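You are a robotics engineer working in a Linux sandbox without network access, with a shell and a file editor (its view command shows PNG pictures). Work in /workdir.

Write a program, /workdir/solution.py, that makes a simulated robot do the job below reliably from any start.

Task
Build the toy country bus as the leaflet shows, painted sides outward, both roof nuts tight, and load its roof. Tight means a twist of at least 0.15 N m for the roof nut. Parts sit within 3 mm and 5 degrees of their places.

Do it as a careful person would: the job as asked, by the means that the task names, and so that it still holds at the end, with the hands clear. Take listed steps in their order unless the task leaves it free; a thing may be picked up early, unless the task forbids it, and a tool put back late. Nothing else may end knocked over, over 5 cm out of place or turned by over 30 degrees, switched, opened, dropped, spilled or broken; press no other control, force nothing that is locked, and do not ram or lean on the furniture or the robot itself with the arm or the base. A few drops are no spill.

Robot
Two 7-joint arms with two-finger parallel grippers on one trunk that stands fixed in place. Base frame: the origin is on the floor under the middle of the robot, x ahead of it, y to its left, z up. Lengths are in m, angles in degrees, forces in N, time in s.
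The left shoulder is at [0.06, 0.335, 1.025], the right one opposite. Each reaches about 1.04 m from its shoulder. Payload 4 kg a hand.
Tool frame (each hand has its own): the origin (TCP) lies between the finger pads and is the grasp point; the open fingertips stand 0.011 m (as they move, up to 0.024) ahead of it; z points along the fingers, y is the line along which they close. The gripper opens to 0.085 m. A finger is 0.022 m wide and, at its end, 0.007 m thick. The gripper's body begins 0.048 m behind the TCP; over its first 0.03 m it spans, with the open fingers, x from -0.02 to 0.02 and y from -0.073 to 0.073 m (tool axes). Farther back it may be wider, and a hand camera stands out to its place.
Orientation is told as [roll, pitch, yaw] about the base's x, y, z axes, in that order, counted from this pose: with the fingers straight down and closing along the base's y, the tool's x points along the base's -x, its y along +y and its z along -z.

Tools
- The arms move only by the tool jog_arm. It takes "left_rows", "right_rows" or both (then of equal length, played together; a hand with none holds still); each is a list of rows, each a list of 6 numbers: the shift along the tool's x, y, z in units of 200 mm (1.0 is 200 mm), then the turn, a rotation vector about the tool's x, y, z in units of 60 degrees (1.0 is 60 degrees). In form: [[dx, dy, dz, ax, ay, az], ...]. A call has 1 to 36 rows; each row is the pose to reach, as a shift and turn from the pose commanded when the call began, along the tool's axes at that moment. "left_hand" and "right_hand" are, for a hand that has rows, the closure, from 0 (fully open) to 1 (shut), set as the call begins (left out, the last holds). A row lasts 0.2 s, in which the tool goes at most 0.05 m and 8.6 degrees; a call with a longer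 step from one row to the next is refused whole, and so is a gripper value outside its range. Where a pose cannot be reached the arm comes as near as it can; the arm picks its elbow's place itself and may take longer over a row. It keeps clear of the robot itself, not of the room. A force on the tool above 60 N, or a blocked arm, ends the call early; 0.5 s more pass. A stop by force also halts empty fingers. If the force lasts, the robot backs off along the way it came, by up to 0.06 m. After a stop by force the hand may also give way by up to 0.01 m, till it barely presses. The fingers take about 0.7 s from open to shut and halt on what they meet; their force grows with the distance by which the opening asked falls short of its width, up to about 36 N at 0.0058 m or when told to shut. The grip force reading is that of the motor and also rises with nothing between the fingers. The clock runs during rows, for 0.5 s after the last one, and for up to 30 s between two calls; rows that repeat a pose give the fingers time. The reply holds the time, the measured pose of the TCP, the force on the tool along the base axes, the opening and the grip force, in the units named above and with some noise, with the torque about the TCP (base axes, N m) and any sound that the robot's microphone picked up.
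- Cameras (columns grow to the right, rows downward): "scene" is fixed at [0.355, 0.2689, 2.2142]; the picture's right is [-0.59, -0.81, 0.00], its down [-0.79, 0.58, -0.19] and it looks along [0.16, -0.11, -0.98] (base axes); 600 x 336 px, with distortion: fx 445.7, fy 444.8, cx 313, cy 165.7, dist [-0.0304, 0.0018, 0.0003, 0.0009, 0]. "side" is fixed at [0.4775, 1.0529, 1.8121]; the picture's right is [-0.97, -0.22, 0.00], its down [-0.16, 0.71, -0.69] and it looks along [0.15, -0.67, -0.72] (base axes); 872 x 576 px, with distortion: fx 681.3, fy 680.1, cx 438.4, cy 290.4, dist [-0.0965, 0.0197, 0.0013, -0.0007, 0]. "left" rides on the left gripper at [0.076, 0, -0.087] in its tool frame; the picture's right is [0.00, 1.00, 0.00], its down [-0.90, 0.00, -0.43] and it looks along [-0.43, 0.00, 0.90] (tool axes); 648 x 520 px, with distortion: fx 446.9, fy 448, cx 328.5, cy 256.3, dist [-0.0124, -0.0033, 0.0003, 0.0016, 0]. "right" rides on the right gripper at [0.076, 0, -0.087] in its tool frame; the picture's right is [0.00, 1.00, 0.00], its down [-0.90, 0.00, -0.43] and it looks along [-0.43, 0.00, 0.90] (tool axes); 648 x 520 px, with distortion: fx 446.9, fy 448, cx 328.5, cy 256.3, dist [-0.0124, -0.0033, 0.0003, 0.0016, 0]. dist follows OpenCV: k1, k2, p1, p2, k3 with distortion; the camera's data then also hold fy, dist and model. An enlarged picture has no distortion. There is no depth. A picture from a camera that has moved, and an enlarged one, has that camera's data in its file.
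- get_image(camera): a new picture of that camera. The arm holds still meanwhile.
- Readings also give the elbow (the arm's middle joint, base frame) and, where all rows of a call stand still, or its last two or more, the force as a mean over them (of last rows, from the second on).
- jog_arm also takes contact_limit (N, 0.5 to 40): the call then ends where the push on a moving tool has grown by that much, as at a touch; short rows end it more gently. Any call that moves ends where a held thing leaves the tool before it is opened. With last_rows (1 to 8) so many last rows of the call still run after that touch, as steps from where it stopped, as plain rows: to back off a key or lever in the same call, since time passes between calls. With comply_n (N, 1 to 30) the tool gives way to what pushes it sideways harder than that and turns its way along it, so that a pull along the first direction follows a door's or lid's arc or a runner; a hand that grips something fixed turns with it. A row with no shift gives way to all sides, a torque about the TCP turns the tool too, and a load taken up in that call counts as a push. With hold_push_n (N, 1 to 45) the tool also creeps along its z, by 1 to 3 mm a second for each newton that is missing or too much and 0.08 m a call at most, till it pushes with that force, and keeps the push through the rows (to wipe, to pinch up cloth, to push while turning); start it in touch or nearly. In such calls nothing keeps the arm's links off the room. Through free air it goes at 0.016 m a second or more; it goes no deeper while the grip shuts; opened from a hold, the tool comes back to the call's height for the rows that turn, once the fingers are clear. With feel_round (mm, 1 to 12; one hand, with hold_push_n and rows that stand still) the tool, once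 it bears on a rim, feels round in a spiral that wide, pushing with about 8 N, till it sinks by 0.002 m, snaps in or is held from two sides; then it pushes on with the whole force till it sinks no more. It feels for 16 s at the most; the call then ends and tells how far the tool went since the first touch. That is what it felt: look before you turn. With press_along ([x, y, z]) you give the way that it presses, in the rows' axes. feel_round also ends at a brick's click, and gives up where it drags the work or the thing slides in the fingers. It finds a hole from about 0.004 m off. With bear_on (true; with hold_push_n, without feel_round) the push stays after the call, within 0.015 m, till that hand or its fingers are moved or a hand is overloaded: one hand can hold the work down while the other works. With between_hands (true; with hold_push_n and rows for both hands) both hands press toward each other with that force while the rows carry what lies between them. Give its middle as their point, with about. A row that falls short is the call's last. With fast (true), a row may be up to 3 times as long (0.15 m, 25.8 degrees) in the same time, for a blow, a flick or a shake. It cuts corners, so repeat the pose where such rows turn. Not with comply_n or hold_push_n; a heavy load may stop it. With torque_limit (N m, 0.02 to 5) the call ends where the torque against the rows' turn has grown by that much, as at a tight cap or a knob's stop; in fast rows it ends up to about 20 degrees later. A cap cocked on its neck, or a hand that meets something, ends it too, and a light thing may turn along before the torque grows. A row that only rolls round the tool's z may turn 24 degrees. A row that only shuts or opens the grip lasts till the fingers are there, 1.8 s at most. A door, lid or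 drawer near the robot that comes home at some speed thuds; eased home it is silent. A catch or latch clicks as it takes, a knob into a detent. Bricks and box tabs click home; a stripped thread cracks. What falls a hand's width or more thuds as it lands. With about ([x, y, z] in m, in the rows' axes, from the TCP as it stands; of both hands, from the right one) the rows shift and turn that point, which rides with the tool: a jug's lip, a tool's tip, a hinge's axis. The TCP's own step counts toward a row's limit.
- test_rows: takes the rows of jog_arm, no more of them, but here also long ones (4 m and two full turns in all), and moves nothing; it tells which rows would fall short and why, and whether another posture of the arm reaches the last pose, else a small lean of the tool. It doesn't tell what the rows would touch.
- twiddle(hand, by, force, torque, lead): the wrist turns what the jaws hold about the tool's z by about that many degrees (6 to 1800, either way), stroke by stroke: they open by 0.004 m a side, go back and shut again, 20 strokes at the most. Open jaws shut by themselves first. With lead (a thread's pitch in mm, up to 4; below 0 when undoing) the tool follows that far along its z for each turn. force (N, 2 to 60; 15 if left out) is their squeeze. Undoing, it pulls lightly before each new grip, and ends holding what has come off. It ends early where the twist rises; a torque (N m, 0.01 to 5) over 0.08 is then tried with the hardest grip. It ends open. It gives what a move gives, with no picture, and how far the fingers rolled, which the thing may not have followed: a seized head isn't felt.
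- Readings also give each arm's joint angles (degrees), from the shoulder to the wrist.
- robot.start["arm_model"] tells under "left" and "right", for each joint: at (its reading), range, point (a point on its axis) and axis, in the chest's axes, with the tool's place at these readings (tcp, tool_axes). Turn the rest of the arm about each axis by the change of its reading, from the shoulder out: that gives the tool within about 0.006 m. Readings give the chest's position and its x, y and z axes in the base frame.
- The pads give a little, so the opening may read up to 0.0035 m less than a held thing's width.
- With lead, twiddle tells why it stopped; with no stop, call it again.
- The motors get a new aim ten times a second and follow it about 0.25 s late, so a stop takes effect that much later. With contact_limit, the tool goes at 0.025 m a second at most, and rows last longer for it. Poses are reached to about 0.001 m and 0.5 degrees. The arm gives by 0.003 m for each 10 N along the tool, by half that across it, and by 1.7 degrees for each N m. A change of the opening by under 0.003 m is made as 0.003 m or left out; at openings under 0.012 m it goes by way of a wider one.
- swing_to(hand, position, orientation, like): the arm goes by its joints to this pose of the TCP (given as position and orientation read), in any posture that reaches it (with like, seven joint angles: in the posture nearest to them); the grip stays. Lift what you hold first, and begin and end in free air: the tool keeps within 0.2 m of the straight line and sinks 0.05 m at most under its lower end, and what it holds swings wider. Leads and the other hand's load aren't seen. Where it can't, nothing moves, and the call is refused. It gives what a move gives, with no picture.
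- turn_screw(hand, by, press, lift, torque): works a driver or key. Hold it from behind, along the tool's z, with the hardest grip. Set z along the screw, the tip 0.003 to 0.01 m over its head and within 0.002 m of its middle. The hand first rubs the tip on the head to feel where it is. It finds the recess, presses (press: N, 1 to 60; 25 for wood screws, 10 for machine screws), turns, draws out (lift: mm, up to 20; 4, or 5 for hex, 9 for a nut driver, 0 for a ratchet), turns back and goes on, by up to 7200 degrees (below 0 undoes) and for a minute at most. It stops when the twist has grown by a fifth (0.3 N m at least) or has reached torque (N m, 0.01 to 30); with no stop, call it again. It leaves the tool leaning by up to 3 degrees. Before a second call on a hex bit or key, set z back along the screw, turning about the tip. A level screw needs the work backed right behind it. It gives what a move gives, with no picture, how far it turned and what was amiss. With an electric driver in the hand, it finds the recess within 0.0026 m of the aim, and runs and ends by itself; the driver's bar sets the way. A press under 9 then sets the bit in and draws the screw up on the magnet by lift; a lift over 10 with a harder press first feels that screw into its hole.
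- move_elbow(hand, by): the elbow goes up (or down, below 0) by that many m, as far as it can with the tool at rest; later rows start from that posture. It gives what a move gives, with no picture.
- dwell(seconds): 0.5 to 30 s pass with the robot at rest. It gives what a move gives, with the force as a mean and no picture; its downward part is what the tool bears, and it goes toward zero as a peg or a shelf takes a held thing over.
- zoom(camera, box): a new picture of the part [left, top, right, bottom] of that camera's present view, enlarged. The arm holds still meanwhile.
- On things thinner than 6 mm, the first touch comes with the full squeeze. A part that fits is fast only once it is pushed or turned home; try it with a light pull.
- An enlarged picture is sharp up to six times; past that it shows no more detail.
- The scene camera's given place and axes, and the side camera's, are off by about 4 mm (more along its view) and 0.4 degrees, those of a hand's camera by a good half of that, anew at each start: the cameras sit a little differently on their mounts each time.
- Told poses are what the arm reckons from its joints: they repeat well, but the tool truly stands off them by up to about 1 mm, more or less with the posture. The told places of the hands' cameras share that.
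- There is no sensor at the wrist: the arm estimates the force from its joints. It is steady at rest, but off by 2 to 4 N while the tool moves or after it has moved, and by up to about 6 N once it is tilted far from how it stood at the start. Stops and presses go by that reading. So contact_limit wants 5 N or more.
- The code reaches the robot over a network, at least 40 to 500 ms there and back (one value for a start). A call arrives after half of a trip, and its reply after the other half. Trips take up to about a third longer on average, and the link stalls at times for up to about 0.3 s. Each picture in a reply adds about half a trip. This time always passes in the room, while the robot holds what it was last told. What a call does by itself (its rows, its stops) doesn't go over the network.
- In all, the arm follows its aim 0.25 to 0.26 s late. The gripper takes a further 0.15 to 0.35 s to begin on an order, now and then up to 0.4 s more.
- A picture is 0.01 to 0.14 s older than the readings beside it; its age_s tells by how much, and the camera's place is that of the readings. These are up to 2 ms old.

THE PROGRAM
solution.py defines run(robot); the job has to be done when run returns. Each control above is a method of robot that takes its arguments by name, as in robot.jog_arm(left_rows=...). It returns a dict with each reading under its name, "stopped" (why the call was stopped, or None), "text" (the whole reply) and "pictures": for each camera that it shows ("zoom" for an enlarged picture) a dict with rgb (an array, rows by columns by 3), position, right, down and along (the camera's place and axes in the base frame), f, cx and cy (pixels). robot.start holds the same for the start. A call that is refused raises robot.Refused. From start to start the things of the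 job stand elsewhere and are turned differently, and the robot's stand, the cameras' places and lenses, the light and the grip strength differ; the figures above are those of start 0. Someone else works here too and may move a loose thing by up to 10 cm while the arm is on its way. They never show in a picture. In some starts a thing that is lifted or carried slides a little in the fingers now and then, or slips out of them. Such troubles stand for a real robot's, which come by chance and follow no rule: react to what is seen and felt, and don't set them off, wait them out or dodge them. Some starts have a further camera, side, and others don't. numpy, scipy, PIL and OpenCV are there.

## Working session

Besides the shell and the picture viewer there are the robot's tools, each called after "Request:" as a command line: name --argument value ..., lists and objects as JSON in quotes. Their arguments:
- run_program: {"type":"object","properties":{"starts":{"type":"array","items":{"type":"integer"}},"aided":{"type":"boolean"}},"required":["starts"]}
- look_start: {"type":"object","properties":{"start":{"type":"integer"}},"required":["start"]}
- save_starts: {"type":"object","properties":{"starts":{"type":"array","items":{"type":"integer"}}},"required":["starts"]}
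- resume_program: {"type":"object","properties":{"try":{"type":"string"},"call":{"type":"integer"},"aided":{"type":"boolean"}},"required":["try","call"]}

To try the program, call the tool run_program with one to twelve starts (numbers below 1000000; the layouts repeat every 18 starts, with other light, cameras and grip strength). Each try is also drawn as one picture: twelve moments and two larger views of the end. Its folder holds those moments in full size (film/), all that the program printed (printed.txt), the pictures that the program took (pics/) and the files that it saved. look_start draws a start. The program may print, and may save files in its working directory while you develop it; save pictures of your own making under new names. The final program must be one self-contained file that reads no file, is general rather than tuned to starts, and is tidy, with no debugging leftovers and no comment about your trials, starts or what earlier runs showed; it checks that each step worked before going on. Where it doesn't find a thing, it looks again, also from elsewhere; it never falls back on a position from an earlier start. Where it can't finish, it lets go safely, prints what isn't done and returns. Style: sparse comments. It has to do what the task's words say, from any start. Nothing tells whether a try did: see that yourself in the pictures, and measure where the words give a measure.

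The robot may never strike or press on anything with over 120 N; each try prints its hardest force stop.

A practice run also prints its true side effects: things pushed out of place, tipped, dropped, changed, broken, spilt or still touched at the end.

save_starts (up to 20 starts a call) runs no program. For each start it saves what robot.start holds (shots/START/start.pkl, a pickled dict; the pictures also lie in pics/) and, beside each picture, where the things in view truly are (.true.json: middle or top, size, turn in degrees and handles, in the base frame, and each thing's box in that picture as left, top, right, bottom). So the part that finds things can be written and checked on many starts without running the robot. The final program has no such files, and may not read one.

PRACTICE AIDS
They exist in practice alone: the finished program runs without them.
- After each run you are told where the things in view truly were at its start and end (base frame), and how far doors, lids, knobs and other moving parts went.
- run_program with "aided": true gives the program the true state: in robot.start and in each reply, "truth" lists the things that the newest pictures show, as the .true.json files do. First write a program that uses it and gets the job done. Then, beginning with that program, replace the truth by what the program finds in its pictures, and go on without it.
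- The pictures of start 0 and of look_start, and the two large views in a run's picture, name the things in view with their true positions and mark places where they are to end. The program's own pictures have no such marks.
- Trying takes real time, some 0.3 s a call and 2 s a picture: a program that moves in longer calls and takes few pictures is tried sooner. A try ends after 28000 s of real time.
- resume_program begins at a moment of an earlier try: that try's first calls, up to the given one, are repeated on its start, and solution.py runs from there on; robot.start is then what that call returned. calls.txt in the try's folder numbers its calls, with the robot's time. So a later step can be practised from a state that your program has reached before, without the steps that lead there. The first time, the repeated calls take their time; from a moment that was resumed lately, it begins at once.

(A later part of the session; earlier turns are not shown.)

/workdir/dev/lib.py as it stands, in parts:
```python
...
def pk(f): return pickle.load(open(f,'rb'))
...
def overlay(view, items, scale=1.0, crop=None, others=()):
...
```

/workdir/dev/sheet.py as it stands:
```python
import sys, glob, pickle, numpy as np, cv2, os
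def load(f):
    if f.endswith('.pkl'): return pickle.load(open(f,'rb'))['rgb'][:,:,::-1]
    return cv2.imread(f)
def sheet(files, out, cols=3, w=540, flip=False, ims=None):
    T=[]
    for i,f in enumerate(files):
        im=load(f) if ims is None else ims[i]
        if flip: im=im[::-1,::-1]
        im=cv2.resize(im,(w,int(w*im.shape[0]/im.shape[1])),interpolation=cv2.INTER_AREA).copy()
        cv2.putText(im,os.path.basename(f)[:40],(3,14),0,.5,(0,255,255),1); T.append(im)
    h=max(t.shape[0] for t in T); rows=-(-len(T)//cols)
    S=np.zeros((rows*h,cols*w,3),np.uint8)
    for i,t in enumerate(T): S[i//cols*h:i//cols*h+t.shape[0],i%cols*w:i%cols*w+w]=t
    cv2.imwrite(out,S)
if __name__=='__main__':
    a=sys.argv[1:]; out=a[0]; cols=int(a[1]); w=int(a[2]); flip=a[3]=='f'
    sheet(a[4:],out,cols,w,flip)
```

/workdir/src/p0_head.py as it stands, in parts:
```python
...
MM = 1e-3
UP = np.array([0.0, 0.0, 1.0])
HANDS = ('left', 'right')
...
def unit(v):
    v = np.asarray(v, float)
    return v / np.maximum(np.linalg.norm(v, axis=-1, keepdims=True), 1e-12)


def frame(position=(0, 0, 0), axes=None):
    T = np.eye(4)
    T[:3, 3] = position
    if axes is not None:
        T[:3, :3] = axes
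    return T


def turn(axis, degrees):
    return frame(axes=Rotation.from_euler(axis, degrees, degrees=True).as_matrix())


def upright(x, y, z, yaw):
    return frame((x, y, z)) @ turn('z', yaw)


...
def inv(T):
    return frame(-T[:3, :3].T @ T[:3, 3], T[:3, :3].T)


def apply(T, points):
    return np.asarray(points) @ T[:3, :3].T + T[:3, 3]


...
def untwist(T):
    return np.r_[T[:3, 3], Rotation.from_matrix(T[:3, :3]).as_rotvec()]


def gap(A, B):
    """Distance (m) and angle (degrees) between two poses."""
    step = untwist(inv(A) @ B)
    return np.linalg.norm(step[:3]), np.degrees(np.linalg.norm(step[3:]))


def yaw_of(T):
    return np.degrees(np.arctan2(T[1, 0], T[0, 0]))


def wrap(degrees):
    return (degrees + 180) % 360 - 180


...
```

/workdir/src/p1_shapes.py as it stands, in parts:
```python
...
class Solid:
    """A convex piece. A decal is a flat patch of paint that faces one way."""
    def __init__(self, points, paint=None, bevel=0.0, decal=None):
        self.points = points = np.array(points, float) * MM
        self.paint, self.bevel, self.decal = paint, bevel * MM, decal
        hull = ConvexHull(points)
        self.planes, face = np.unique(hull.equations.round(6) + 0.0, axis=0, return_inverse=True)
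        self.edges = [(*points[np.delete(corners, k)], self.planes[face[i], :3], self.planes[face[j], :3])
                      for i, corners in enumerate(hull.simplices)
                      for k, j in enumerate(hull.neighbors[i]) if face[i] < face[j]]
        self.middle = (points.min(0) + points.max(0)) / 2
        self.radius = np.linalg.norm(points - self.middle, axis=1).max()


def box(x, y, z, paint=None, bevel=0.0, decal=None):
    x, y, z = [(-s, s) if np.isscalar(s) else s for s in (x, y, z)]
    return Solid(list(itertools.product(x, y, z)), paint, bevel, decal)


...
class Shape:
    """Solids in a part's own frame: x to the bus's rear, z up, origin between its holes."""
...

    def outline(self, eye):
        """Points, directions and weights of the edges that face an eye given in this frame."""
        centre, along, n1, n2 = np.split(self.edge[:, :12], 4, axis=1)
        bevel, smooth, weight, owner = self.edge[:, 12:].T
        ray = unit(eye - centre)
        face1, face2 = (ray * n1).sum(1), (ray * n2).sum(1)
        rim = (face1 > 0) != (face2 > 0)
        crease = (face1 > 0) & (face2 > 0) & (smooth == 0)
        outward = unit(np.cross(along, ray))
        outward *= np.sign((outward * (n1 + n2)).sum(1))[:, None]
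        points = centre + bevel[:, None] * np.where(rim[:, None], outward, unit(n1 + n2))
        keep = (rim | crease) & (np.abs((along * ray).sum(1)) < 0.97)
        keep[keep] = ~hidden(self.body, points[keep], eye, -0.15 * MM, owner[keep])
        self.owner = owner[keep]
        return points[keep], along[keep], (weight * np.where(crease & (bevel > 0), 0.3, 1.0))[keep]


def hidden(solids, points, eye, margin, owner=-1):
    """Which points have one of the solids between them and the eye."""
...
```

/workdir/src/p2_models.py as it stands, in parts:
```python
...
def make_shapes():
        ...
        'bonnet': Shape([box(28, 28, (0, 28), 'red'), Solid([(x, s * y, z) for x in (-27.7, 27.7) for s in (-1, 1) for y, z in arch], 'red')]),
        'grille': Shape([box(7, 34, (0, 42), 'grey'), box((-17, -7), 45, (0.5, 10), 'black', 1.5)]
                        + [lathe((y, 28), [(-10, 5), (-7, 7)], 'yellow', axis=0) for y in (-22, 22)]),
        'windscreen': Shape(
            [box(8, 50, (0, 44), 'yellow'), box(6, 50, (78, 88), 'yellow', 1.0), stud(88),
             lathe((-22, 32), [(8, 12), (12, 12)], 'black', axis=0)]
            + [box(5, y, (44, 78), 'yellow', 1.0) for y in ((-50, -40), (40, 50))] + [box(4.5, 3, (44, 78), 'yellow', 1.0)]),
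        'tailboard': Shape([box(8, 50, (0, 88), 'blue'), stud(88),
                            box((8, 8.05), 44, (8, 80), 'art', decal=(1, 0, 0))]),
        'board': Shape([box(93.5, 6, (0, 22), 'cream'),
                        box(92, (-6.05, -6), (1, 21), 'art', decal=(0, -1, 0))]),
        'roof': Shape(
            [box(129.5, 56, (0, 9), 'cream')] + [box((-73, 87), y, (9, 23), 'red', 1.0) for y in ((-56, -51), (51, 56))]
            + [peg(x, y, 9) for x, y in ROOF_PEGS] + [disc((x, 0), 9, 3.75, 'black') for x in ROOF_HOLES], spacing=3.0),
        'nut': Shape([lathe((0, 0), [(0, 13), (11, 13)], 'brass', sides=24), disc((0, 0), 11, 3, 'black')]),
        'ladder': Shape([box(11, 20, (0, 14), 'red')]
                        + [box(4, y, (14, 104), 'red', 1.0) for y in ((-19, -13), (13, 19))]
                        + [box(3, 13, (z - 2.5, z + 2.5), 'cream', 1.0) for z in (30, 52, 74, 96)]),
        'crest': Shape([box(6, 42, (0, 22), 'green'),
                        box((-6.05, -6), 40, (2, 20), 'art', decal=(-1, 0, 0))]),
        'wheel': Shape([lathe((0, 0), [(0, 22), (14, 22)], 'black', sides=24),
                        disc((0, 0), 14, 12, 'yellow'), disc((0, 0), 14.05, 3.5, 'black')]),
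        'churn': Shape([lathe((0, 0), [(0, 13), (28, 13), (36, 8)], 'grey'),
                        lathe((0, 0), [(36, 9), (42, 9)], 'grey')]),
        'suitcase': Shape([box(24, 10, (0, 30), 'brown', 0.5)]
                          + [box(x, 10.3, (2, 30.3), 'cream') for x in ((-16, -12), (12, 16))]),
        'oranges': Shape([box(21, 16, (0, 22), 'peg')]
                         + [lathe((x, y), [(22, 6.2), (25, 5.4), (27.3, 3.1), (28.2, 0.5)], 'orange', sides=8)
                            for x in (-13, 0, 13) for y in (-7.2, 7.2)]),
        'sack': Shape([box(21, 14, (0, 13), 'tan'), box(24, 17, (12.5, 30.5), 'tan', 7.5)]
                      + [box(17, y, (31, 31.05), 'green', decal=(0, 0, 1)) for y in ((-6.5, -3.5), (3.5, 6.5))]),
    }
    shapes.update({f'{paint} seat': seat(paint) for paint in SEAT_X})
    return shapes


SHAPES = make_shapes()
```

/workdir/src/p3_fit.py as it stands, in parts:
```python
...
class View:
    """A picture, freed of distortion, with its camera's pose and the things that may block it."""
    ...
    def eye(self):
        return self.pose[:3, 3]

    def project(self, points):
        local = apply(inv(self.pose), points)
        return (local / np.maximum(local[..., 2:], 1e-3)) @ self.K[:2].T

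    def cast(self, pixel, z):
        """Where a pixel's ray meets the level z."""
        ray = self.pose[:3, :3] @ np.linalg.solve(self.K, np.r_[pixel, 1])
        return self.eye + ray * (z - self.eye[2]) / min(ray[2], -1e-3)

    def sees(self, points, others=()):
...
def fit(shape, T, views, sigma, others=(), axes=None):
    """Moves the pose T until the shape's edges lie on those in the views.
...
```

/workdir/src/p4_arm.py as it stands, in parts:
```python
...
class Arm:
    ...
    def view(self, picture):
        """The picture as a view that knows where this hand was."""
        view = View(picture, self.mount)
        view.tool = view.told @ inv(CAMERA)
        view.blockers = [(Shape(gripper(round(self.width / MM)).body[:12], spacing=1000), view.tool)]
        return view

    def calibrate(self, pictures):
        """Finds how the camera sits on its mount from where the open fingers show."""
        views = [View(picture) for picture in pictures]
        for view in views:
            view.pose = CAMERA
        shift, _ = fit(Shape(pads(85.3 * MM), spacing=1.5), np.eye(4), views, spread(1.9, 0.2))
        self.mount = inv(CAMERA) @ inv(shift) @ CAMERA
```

View /workdir/v/a.png

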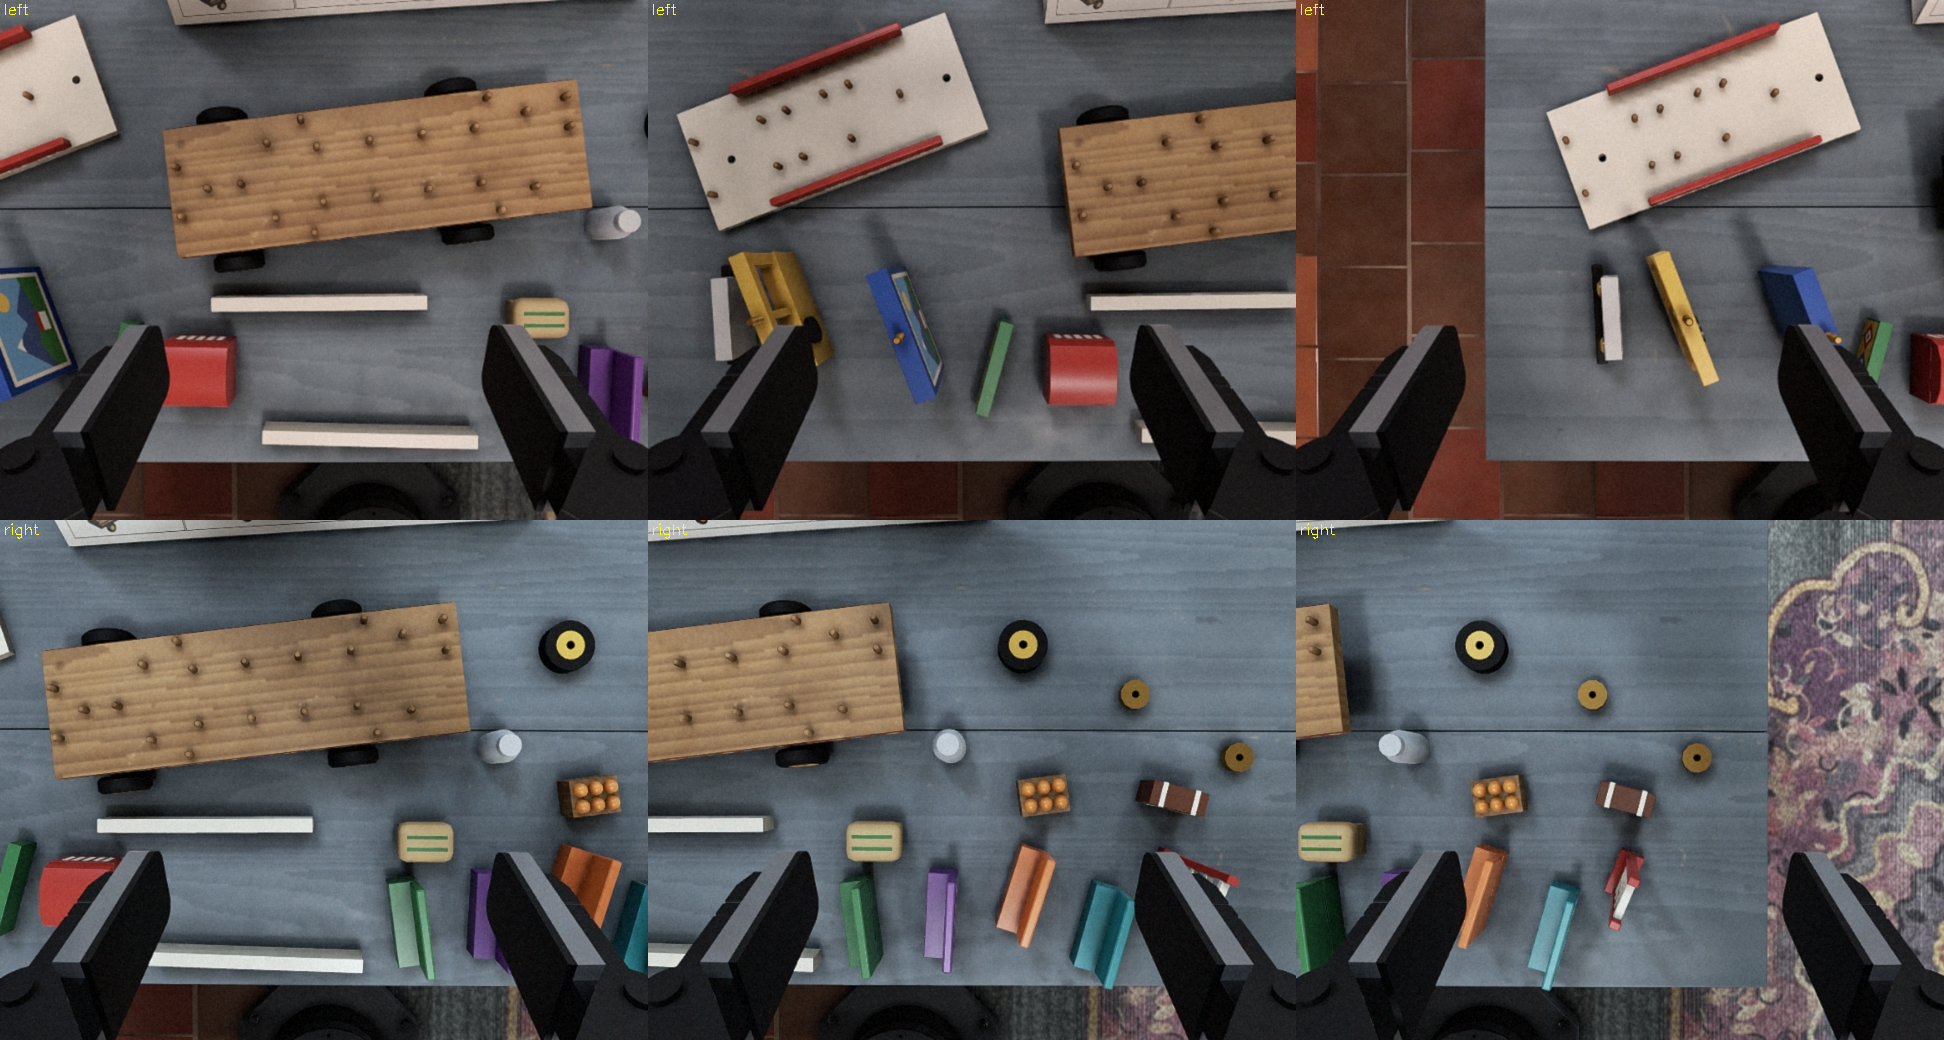

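```bash
cd /workdir/dev; python3 - <<'EOF'
from lib import *
s=pk('/workdir/shots/0/start.pkl')
a=View(pk('/workdir/runs/003_start0/leaf.pkl')); b=View(s['pictures']['side']); c=View(s['pictures']['scene'])
A=a.rgb[:,:,::-1]; B=cv2.resize(b.rgb[110:390,140:400,::-1],None,fx=2.5,fy=2.5,interpolation=cv2.INTER_CUBIC); C=cv2.resize(c.rgb[0:160,160:340,::-1],None,fx=4,fy=4,interpolation=cv2.INTER_CUBIC)
S=np.zeros((700,648+650+720,3),np.uint8); S[:520,:648]=A; S[:700,648:1298]=B; S[:640,1298:]=C; cv2.imwrite('/workdir/v/a.png',S)
EOF
```

```text
(no output)
```

View /workdir/v/a.png

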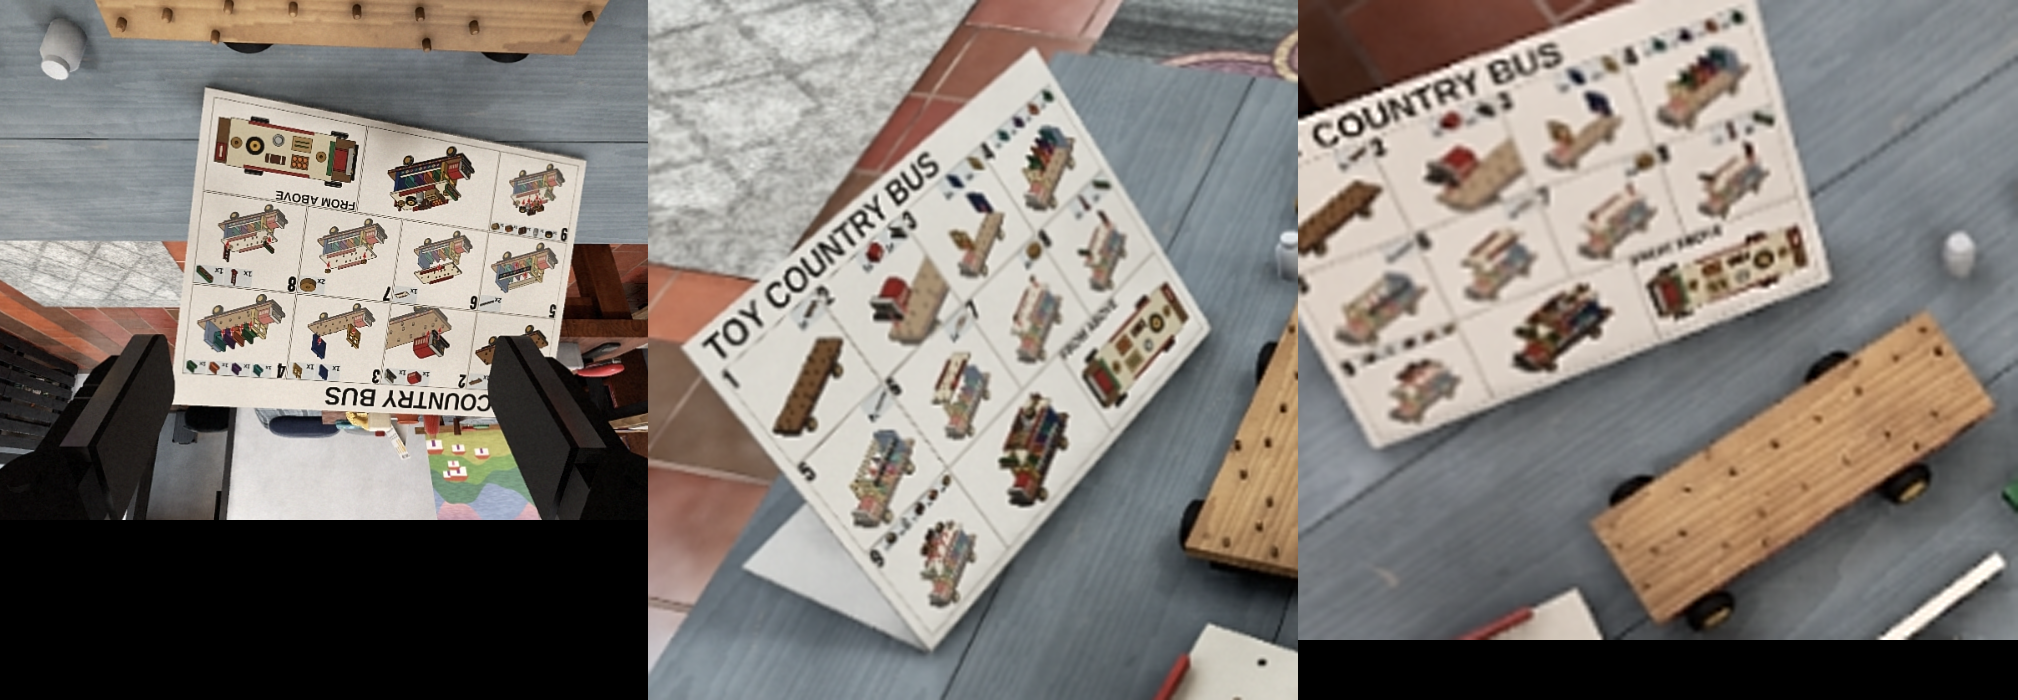

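```bash
cd /workdir/dev; python3 - <<'EOF'
from lib import *
s=pk('/workdir/shots/0/start.pkl')
a=View(pk('/workdir/runs/003_start0/leaf.pkl')); b=View(s['pictures']['side'])
B=lambda x,y:((x-648)/2.5+140,y/2.5+110)
def tri(obs):
    A=np.zeros((3,3));r=np.zeros(3)
    for V,p in obs:
        d=unit(V.pose[:3,:3]@np.linalg.solve(V.K,np.r_[p,1])); M=np.eye(3)-np.outer(d,d); A+=M; r+=M@V.eye
    return np.linalg.solve(A,r)
BR=tri([(a,(206,88)),(b,B(1209,328))]); BL=tri([(a,(586,160)),(b,B(932,652))]); TR=tri([(a,(172,404)),(b,B(1033,48))])
print(BR,BL,TR,np.linalg.norm(BR-BL),np.linalg.norm(TR-BR),np.hypot(*(TR-BR)[:2]),(TR-BR)[2], np.linalg.norm(b.cast(B(743,566),0.74)-BL))
print(a.cast((206,88),.742),a.cast((586,160),.742))
EOF
```

```text
[ 0.90674953 -0.05307399  0.74707984] [1.00780552 0.35217841 0.74732472] [ 1.05052972 -0.08839321  1.00638649] 0.4176624001981629 0.298596929363759 0.1480546882638903 0.2593066437801931 0.19288373660452313
[ 0.91316181 -0.05580141  0.742     ] [1.01906046 0.35755207 0.742     ]
```

```bash
cd /workdir; python3 - <<'EOF'
s=open('src/p1_shapes.py').read()
s=s.replace("""        hull = ConvexHull(points)
""","""        self.hull = hull = ConvexHull(points)
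""")
s=s.replace("""

def box(""","""
    def holds(self, points):
        return (points @ self.planes[:, :3].T + self.planes[:, 3]).max(1) < 0

    def scatter(self, spacing):
        \"\"\"Points strewn over the surface, with their normals.\"\"\"
        chance = np.random.default_rng(1)
        corners = self.points[self.hull.simplices]
        area = np.linalg.norm(np.cross(corners[:, 1] - corners[:, 0], corners[:, 2] - corners[:, 0]), axis=1) / 2
        face = np.searchsorted(area.cumsum(), np.arange(0.5 * spacing ** 2, area.sum(), spacing ** 2))
        shares = chance.dirichlet((1, 1, 1), len(face))
        return np.einsum('ij,ijk->ik', shares, corners[face]), self.hull.equations[face, :3]


def box(""",1)
s=s.replace("""    def outline(self, eye):""","""    @functools.cached_property
    def skin(self):
        \"\"\"Points on the outer surface, their normals and their paints.\"\"\"
        spacing = np.sqrt(ConvexHull(self.points).area / 900)
        points, normals, paints = [], [], []
        for solid in self.solids:
            p, n = solid.scatter(spacing)
            bare = ~np.any([other.holds(p + 0.025 * MM * n) for other in self.solids], axis=0)
            points, normals, paints = points + [p[bare]], normals + [n[bare]], paints + [solid.paint] * bare.sum()
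        return np.vstack(points), np.vstack(normals), np.array(paints)

    def outline(self, eye):""")
open('src/p1_shapes.py','w').write(s)
s=open('src/p2_models.py').read()
s=s.replace("44, (8, 80), 'art'","44, (8, 80), 'not blue'").replace("(1, 21), 'art'","(1, 21), 'not cream'").replace("(2, 20), 'art'","(2, 20), 'not green'")
s=s.replace("    }\n    shapes.update","""        'leaflet': Shape([Solid([(x, y, z) for x in (-210, 210) for y, z in ((0, 0), (0, 5), (148, 262), (151, 260))], 'paper'),
                          box(210, (5, 190), (0, 3), 'paper')], spacing=6.0),
    }
    shapes.update""")
open('src/p2_models.py','w').write(s)
EOF
cat >> dev/lib.py <<'EOF'
NAMES={'bus chassis':'chassis','radiator grille':'grille','bus bonnet':'bonnet','windscreen frame':'windscreen','bus tailboard':'tailboard','green bus seat':'green seat','orange bus seat':'orange seat','purple bus seat':'purple seat','teal bus seat':'teal seat','bus side board':'board','bus roof':'roof','roof crest':'crest','bus ladder':'ladder','toy coffee sack':'sack','toy orange load':'oranges'}
def truth_of(i):
    out=[]
    for t in json.load(open(f'/workdir/shots/{i%18}/pics/000_scene.true.json'))['things']:
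        n=NAMES[t['name']]; sh=SHAPES[n]; T=upright(*t['centre'][:2],0.74,t['yaw'])@frame((-sh.middle[0],-sh.middle[1],-sh.points[:,2].min())); out.append((n,T))
    return out
class FakeRobot:
    def __init__(s,i): s.start=pk(f'/workdir/shots/{i}/start.pkl')
def survey_views(i,run='010',with_start=True):
    r=FakeRobot(i); arms={h:Arm(r,h) for h in HANDS}; rec=pk(f'/workdir/runs/{run}_start{i}/survey.pkl'); views=[]
    for h,a in arms.items():
        pics=[p for hh,p,_ in rec if hh==h]+([r.start['pictures'][h]] if with_start else []); a.calibrate(pics); views+=[a.view(p) for p in pics]
    return views,arms
EOF
cd dev; cat > t4.py <<'EOF'
from lib import *
data={}
for i in (0,4,8,13,15):
    views,arms=survey_views(i); things=truth_of(i)
    for a in arms.values(): print(i,a.hand,(untwist(a.mount)*[1e3,1e3,1e3,57.3,57.3,57.3]).round(2))
    items=[(SHAPES[n],T) for n,T in things]
    errs=[]
    for k,(n,T) in enumerate(things):
        others=items[:k]+items[k+1:]; sh=SHAPES[n]
        T2,q=fit(sh,T,views,np.r_[.002,.002,.001,.002,.002,.02],others); errs.append(f'{n} {((T2-T)[:3,3]*1e3).round(1)} {q:.2f}')
        p,nn,paint=sh.skin
        for V in views:
            px=V.project(np.array([[x,y,0.74] for x in np.arange(.55,.95,.01) for y in np.arange(-.42,.58,.01)])); ok=((px>0)&(px<V.size-1)).all(1)
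            ref=np.median(V.rgb[px[ok,1].astype(int),px[ok,0].astype(int)],0)
            if k==0: data.setdefault('table',[]).append((V.rgb[px[ok,1].astype(int),px[ok,0].astype(int)]+4.)/(ref+4)); data.setdefault('ref',[]).append(ref[None])
            e=apply(inv(T2),V.eye); c=(unit(e-p)*nn).sum(1); ok=np.random.rand(len(c))<c; ok&=~hidden(sh.body,p+2e-4*nn,e,-1e-4); ok&=V.sees(apply(T2,p),others)
            px=np.rint(V.project(apply(T2,p[ok]))).astype(int); col=(V.rgb[px[:,1],px[:,0]]+4.)/(ref+4)
            for pa in set(paint[ok]): data.setdefault((str(pa),n),[]).append(col[paint[ok]==pa])
    if i==0: print('; '.join(errs))
print(np.vstack(data.pop('ref'))[::3])
for k,v in sorted(data.items(),key=lambda kv:str(kv[0])):
    c=np.vstack(v)*[0.86,0.95,1.03]; mx=c.max(1); a=(c[:,0]-(c[:,1]+c[:,2])/2)/mx; b=0.866*(c[:,1]-c[:,2])/mx
    h=np.degrees(np.arctan2(np.median(b),np.median(a))); r=a*np.cos(np.radians(h))+b*np.sin(np.radians(h)); t=-a*np.sin(np.radians(h))+b*np.cos(np.radians(h))
    q=lambda x:np.percentile(x,[10,50,90]).round(2)
    if len(c)>30: print(k,len(c),'hue %.0f'%h,'sat',q(r),'tan',q(t),'val',q(np.log(mx)))
EOF
time python3 t4.py
```

```text
0 left [-1.33 -1.46  2.01 -0.08  0.23 -0.25]
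0 right [ 0.02  0.74  1.32 -0.02  0.06 -0.04]
chassis [1.1 1.2 0.1] 0.91; grille [-1.7  2.6 -2.4] 0.96; bonnet [ 0.   1.6 -0.5] 0.88; windscreen [-0.5  2.3 -1.3] 0.92; tailboard [-1.2  2.2 -0.9] 0.92; green seat [1.  1.4 0.1] 0.91; orange seat [ 1.7  0.7 -0.3] 0.90; purple seat [1.  1.6 0.8] 0.91; teal seat [ 1.3  1.  -0.6] 0.95; board [0.4 1.5 0.7] 0.96; board [0.7 1.6 0.8] 0.95; roof [-0.2  2.2 -1.7] 0.90; crest [0.2 0.8 0.1] 0.98; ladder [ 1.9  0.8 -0.7] 0.95; sack [1.8 1.4 0.5] 0.87; oranges [1.5 0.9 0.7] 0.82
4 left [-1.76  1.49 -2.67  0.07  0.24  0.13]
4 right [ 0.17  0.98 -3.88 -0.11  0.09  0.22]
8 left [ 0.71  1.76  0.87 -0.02 -0.   -0.1 ]
8 right [-0.45 -0.04 -2.42 -0.23  0.13 -0.16]
13 left [ 1.2   1.12  1.83  0.01 -0.06  0.11]
13 right [-0.1  -0.4   3.4  -0.05  0.09 -0.21]
15 left [-0.74  0.6   0.08  0.06  0.2  -0.28]
15 right [ 2.13  1.51  2.74  0.04  0.12 -0.18]
[[108.  108.  100. ]
 [103.  103.  101. ]
 [ 95.   99.  100. ]
 [ 92.   98.   91. ]
 [113.  116.  100. ]
 [ 94.   97.   95. ]
 [118.  123.  120. ]
 [117.  118.  111. ]
 [ 94.   94.   88. ]
 [ 82.   78.   78. ]
 [ 96.5 108.  116. ]
 [102.  107.  107. ]
 [124.  123.  108. ]
 [104.  107.  103. ]]
('black', 'chassis') 346 hue -130 sat [-0.52  0.11  0.22] tan [-0.05  0.02  0.13] val [-2.3  -1.37  0.03]
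('black', 'grille') 350 hue -119 sat [-0.22  0.04  0.16] tan [-0.08 -0.    0.11] val [-2.13 -1.45 -0.42]
('black', 'windscreen') 74 hue 38 sat [-0.17  0.22  0.62] tan [-0.07  0.01  0.07] val [-2.48 -2.   -0.72]
('blue', 'tailboard') 1435 hue -137 sat [0.28 0.55 0.64] tan [-0.03  0.    0.03] val [-0.9  -0.08  0.48]
('cream', 'board') 7278 hue -142 sat [0.08 0.13 0.2 ] tan [-0.03  0.    0.02] val [-0.08  0.73  0.83]
('cream', 'ladder') 283 hue -152 sat [-0.12  0.02  0.07] tan [-0.01  0.    0.05] val [-0.05  0.34  0.65]
('cream', 'roof') 4115 hue -148 sat [-0.01  0.07  0.13] tan [-0.02  0.    0.03] val [0.21 0.57 0.7 ]
('green', 'crest') 3069 hue 152 sat [0.25 0.34 0.46] tan [-0.08  0.01  0.1 ] val [-1.02  0.03  0.35]
('green', 'green seat') 4365 hue 152 sat [0.23 0.36 0.5 ] tan [-0.11 -0.01  0.12] val [-1.03 -0.38  0.22]
('green', 'sack') 552 hue 121 sat [0.13 0.24 0.32] tan [-0.09  0.    0.09] val [-0.01  0.11  0.34]
('grey', 'grille') 1138 hue -142 sat [0.06 0.11 0.16] tan [-0.02 -0.    0.02] val [-0.28  0.47  0.59]
('not blue', 'tailboard') 750 hue -155 sat [0.04 0.25 0.44] tan [-0.39  0.02  0.13] val [-0.53 -0.02  0.46]
('not cream', 'board') 1658 hue -139 sat [-0.17  0.2   0.53] tan [-0.15  0.    0.22] val [-0.79 -0.36  0.16]
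('not green', 'crest') 288 hue 36 sat [-0.06  0.42  0.6 ] tan [-0.15  0.03  0.21] val [-0.99 -0.67 -0.41]
('orange', 'orange seat') 3095 hue 19 sat [0.29 0.45 0.61] tan [-0.04 -0.01  0.03] val [-0.34  0.26  0.54]
('orange', 'oranges') 1745 hue 28 sat [0.38 0.49 0.59] tan [-0.05 -0.    0.04] val [-0.04  0.37  0.56]
('peg', 'chassis') 270 hue 28 sat [0.23 0.32 0.43] tan [-0.03 -0.01  0.02] val [-0.34 -0.05  0.19]
('peg', 'oranges') 2662 hue 27 sat [0.18 0.38 0.53] tan [-0.04 -0.    0.03] val [-1.12 -0.22  0.16]
('peg', 'roof') 92 hue 30 sat [0.07 0.22 0.34] tan [-0.02 -0.    0.01] val [-0.28 -0.02  0.17]
('purple', 'purple seat') 3576 hue -99 sat [0.26 0.44 0.57] tan [-0.07 -0.    0.05] val [-0.8  -0.09  0.45]
('red', 'bonnet') 4439 hue -2 sat [0.2  0.52 0.65] tan [-0.07 -0.    0.04] val [-0.58  0.32  0.48]
('red', 'ladder') 852 hue 0 sat [0.26 0.58 0.71] tan [-0.04  0.    0.02] val [-0.56 -0.12  0.2 ]
('red', 'roof') 428 hue 1 sat [0.37 0.55 0.65] tan [-0.04 -0.    0.04] val [-0.37  0.1   0.32]
('tan', 'sack') 5540 hue 50 sat [-0.03  0.16  0.29] tan [-0.06 -0.01  0.09] val [-0.66  0.28  0.47]
('teal', 'teal seat') 2656 hue -170 sat [0.29 0.52 0.64] tan [-0.02  0.01  0.04] val [-0.59 -0.01  0.45]
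('wood', 'chassis') 4735 hue 30 sat [0.16 0.24 0.29] tan [-0.03 -0.    0.03] val [0.08 0.29 0.41]
('yellow', 'windscreen') 1346 hue 46 sat [0.27 0.46 0.58] tan [-0.04 -0.01  0.04] val [-0.42  0.11  0.51]
table 87562 hue -149 sat [-0.24  0.17  0.26] tan [-0.02  0.01  0.05] val [-1.06  0.1   0.43]
real	0m22.135s
user	0m38.400s
sys	0m0.335s
```

```bash
cd /workdir; cat > src/p5_find.py <<'EOF'


# ---------------------------------------------------------------- finding things by colour and outline

# Hue, saturation and log brightness, in a picture balanced so that the table top reads TABLE_TONE,
# then the spreads of saturation, hue (as a distance in the colour plane) and brightness.
TABLE_TONE = np.array([0.84, 0.93, 1.0])
PAINTS = dict(
    table=(210, 0.16, -0.05, 0.05, 0.025, 0.3), red=(0, 0.6, 0.1, 0.15, 0.06, 0.5),
    orange=(22, 0.55, 0.3, 0.13, 0.05, 0.4), yellow=(44, 0.58, 0.2, 0.13, 0.05, 0.45),
    brass=(42, 0.58, 0.1, 0.13, 0.05, 0.5), wood=(31, 0.42, 0.35, 0.08, 0.04, 0.25),
    peg=(28, 0.5, -0.2, 0.13, 0.05, 0.5), tan=(42, 0.34, 0.25, 0.11, 0.05, 0.4),
    brown=(12, 0.4, -0.4, 0.15, 0.05, 0.5), green=(138, 0.38, -0.1, 0.13, 0.08, 0.55),
    teal=(185, 0.5, 0.0, 0.14, 0.05, 0.5), blue=(222, 0.55, 0.0, 0.14, 0.05, 0.55),
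    purple=(272, 0.42, -0.05, 0.14, 0.06, 0.55), cream=(40, 0.06, 0.6, 0.06, 0.03, 0.3),
    paper=(40, 0.06, 0.45, 0.06, 0.03, 0.3), grey=(220, 0.05, 0.35, 0.05, 0.03, 0.3),
    black=(0, 0.0, -1.6, 0.2, 0.15, 0.5))
WORK_X, WORK_Y = (0.5, 1.1), (-0.5, 0.65)


def silhouette(view, shape, T, grow=0):
    mask = np.zeros(view.rgb.shape[:2], np.uint8)
    for solid in shape.body:
        pixels = np.clip(view.project(apply(T, solid.points)), -4000, 4000)
        cv2.fillConvexPoly(mask, cv2.convexHull(np.rint(pixels).astype(np.int32)), 1)
    return cv2.dilate(mask, np.ones((2 * grow + 1,) * 2, np.uint8)) > 0


class Colours:
    """How much each pixel of a view speaks for a paint rather than for the table or anything else."""

    def __init__(self, view, level):
        self.view = view
        self.open = ~np.any([silhouette(view, shape, T, 3) for shape, T in view.blockers], axis=0)
        rgb = cv2.GaussianBlur(view.rgb.astype(np.float32), (0, 0), 0.8) + 4
        places = np.array(list(itertools.product(np.arange(0.54, 0.95, 0.008), np.arange(-0.44, 0.6, 0.008), [level])))
        index, usable = self.index(places)
        tones = np.log(rgb.reshape(-1, 3)[index[usable]])
        tones = np.c_[tones - tones.mean(1, keepdims=True), tones.mean(1) / 8]
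        mode = max(tones[::20], key=lambda tone: (np.linalg.norm(tones - tone, axis=1) < 0.03).sum())
        mode = tones[np.linalg.norm(tones - mode, axis=1) < 0.04].mean(0)
        rgb *= TABLE_TONE / np.exp(mode[:3] + 8 * mode[3])
        value = rgb.max(2)
        self.chroma = (rgb @ np.exp(2j * np.pi * np.arange(3) / 3) / value).astype(np.complex64)
        self.value = np.log(value)
        self.rest = np.logaddexp(self.density('table') - 0.7, -2.0)
        self.maps = {}

    def density(self, paint):
        hue, saturation, value, *widths = PAINTS[paint]
        off = self.chroma * np.exp(-1j * np.radians(hue)) - saturation
        far = sum((d / w) ** 2 for d, w in zip((off.real, off.imag, self.value - value), widths))
        return -0.5 * far - np.log(15.7 * np.prod(widths))

    def evidence(self, paint):
        if paint not in self.maps:
            if paint.startswith('not '):
                odds = np.minimum(-self.evidence(paint[4:]), -self.evidence('table'))
            else:
                odds = np.tanh((self.density(paint) - (0 if paint == 'table' else self.rest)).ravel() / 2)
            self.maps[paint] = odds.astype(np.float32)
        return self.maps[paint]

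    def index(self, points):
        """Each point's pixel, and whether that shows anything not yet accounted for."""
        pixels = np.rint(self.view.project(points)).astype(int)
        inside = ((pixels >= 0) & (pixels < self.view.size)).all(-1)
        index = np.where(inside, pixels[..., 1] * self.view.size[0] + pixels[..., 0], 0)
        return index, inside & self.open.ravel()[index]


def colour_score(sights, shape, rotation, places, count=None):
    """How well the paints agree with the views, for a shape turned so and put at each of the places."""
    points, normals, paints = shape.skin
    total, weight = np.zeros(len(places)), np.zeros(len(places))
    for sight in sights:
        eye = (sight.view.eye - places.mean(0)) @ rotation
        facing = (unit(eye - points) * normals).sum(1)
        keep = np.flatnonzero(facing > 0.1)
        if count:
            keep = keep[::max(1, len(keep) // count)]
        else:
            keep = keep[~hidden(shape.body, points[keep], eye, -0.1 * MM)]
        index, usable = sight.index(places[:, None] + points[keep] @ rotation.T)
        share = usable * facing[keep] / facing[keep].sum()
        for paint in set(paints[keep]):
            columns = paints[keep] == paint
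            total += (sight.evidence(paint)[index[:, columns]] * share[:, columns]).sum(1)
        weight += share.sum(1)
    return total / (weight + 0.25)


def suspects(sights, shape, rest, count):
    """The places on the table where the shape's chief paint shows most."""
    points, normals, paints = shape.skin
    top = (normals @ rest[2, :3]) > 0.5
    paint = max(set(paints[top]), key=list(paints[top]).count)
    step = 4 * MM
    height = np.median(apply(rest, points[top])[:, 2])
    grid = np.stack(np.meshgrid(np.arange(*WORK_X, step), np.arange(*WORK_Y, step), [height], indexing='ij'), -1)[:, :, 0]
    total, weight = 0, 0.3
    for sight in sights:
        index, usable = sight.index(grid)
        total, weight = total + usable * (sight.evidence(paint)[index] + 1), weight + usable
    heat = cv2.GaussianBlur(total / weight, (0, 0), 0.35 * shape.radius / step)
    for _ in range(count):
        best = np.unravel_index(heat.argmax(), heat.shape)
        if heat[best] < 0.08:
            return
        yield grid[best][:2]
        heat[np.linalg.norm(grid - grid[best], axis=2) < 0.8 * shape.radius] = 0


def search(sights, shape, rest, others, yaws):
    """The likely poses of a shape that lies on the table as rest has it, best first, with their merit."""
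    rest = frame(-apply(rest, shape.middle) * (1, 1, 0)) @ rest
    step = max(2 * MM, shape.radius / 18)
    offsets = np.array(list(itertools.product(np.arange(-5, 6) * step, np.arange(-5, 6) * step, [0])))
    guesses = []
    for place in suspects(sights, shape, rest, 5):
        places = rest[:3, 3] * UP + np.r_[place, 0] + offsets
        near = [s for s in sights if s.index(places)[1].any()]
        tries = []
        for yaw in yaws:
            T = turn('z', yaw) @ rest
            scores = colour_score(near, shape, T[:3, :3], places + T[:3, 3] * (1, 1, 0), 70)
            tries.append((scores.max(), yaw, frame((places[scores.argmax()]) * (1, 1, 0)) @ T, near))
        best = max(tries, key=lambda t: t[0])
        guesses += [best] + sorted((t for t in tries if abs(wrap(t[1] - best[1])) > 135), key=lambda t: -t[0])[:1]
    found = []
    for score, _, T, near in sorted(guesses, key=lambda g: -g[0])[:6]:
        if score > 0:
            views = [s.view for s in near]
            doubt = np.r_[1.5 * step, 1.5 * step, 1 * MM, np.radians([0.2, 0.2, 6])]
            T, _ = fit(shape, T, views, doubt, others)
            T, quality = fit(shape, T, views, doubt / 3, others)
            found.append((quality + colour_score(near, shape, T[:3, :3], T[None, :3, 3])[0], quality, T))
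    return sorted(found, key=lambda f: -f[0])
EOF
cd dev; cat > t5.py <<'EOF'
from lib import *
ORDER=['chassis','roof','leaflet','tailboard','windscreen','bonnet','green seat','orange seat','purple seat','teal seat','board','board','crest','ladder','grille','sack','oranges','suitcase','wheel','nut','nut','churn']
def run(i,show=False):
    views,arms=survey_views(i); tr=truth_of(i); t0=time.time(); sights=[Colours(v,0.74) for v in views]; known=[]; out=[]
    for n in ORDER:
        sh=SHAPES[n]; rest=frame((0,0,0.74-sh.points[:,2].min()))
        yaws=[0] if n in('wheel','nut','churn') else range(-120,-59,5) if n=='leaflet' else range(0,360,10)
        f=search(sights,sh,rest,known,yaws)
        if not f: print(i,n,'NONE'); continue
        m,q,T=f[0]; e=min([(np.linalg.norm((T-U)[:2,3])*1e3,wrap(yaw_of(T)-yaw_of(U))) for k,U in tr if k==n] or [(0,0)])
        far=[g[0] for g in f[1:] if np.linalg.norm((apply(g[2],sh.middle)-apply(T,sh.middle)))>0.015]; flip=[g[0] for g in f[1:] if np.linalg.norm((apply(g[2],sh.middle)-apply(T,sh.middle)))<=0.015 and gap(g[2],T)[1]>90]
        out.append(f"{n} m{m:.2f} q{q:.2f} e{e[0]:.0f}/{e[1]:.0f} far{max(far,default=0):.2f} flip{max(flip,default=0):.2f}")
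        known.append((sh,T))
        for s in sights: s.open&=~silhouette(s.view,sh,T,1)
    print(i,round(time.time()-t0,1),' | '.join(out))
    if show: sheet(['']*8,'/workdir/v/a.png',4,486,ims=[overlay(v,known,others=known) for v in views])
    return views,known,sights
if __name__=='__main__':
    for i in sys.argv[1:]: run(int(i),True)
EOF
python3 t5.py 0 13
```

```text
0 26.9 chassis m1.78 q0.92 e2/0 far0.00 flip1.54 | roof m1.72 q0.90 e2/0 far1.00 flip1.46 | leaflet m1.14 q0.88 e0/0 far0.73 flip0.00 | tailboard m1.39 q0.92 e3/0 far0.00 flip0.96 | windscreen m1.62 q0.92 e2/-0 far1.13 flip1.60 | bonnet m1.70 q0.88 e2/0 far1.45 flip1.70 | green seat m1.75 q0.91 e2/-0 far1.17 flip1.42 | orange seat m1.76 q0.90 e2/1 far1.37 flip1.37 | purple seat m1.76 q0.91 e2/0 far0.83 flip1.43 | teal seat m1.77 q0.95 e2/-0 far0.88 flip1.44 | board m1.74 q0.96 e2/0 far1.05 flip0.00 | board m1.05 q0.77 e614/66 far0.86 flip0.00 | crest m1.83 q0.98 e1/-0 far0.00 flip1.65 | ladder m1.15 q0.66 e895/-0 far0.91 flip1.10 | grille m0.81 q0.81 e1006/-129 far0.77 flip0.00 | sack m1.41 q0.87 e2/-180 far0.92 flip1.40 | oranges m1.64 q0.82 e2/180 far1.30 flip1.63 | suitcase m1.37 q0.81 e0/0 far1.20 flip0.00 | wheel m0.82 q0.75 e0/0 far0.00 flip0.00 | nut m1.52 q0.95 e0/0 far1.48 flip0.00 | nut m1.48 q0.91 e0/0 far1.26 flip0.00 | churn m1.42 q0.80 e0/0 far1.09 flip0.00
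13 26.4 chassis m1.73 q0.88 e1/-0 far0.00 flip1.52 | roof m1.74 q0.91 e1/0 far1.04 flip1.48 | leaflet m0.69 q0.71 e0/0 far0.64 flip0.00 | tailboard m1.41 q0.96 e1/-0 far0.57 flip1.22 | windscreen m1.73 q0.93 e0/1 far0.00 flip1.66 | bonnet m1.61 q0.85 e0/-1 far1.40 flip1.59 | green seat m1.74 q0.93 e2/0 far1.14 flip1.33 | orange seat m1.71 q0.89 e1/-0 far1.39 flip0.00 | purple seat m1.73 q0.91 e1/-0 far0.81 flip1.37 | teal seat m1.75 q0.88 e1/0 far1.14 flip1.40 | board m1.75 q0.95 e0/-0 far1.73 flip0.00 | board m1.73 q0.95 e274/-177 far1.67 flip0.00 | crest m1.71 q0.90 e1/0 far1.00 flip1.27 | ladder m0.95 q0.62 e853/161 far0.90 flip0.00 | grille m1.50 q0.94 e0/0 far1.15 flip0.95 | sack m1.43 q0.86 e1/0 far0.99 flip1.41 | oranges m1.71 q0.83 e1/180 far1.32 flip1.70 | suitcase m1.34 q0.75 e0/0 far1.25 flip1.24 | wheel m0.75 q0.74 e0/0 far0.00 flip0.00 | nut m1.59 q0.97 e0/0 far1.58 flip0.00 | nut m1.58 q0.96 e0/0 far1.35 flip0.00 | churn m1.47 q0.84 e0/0 far0.86 flip0.00
```

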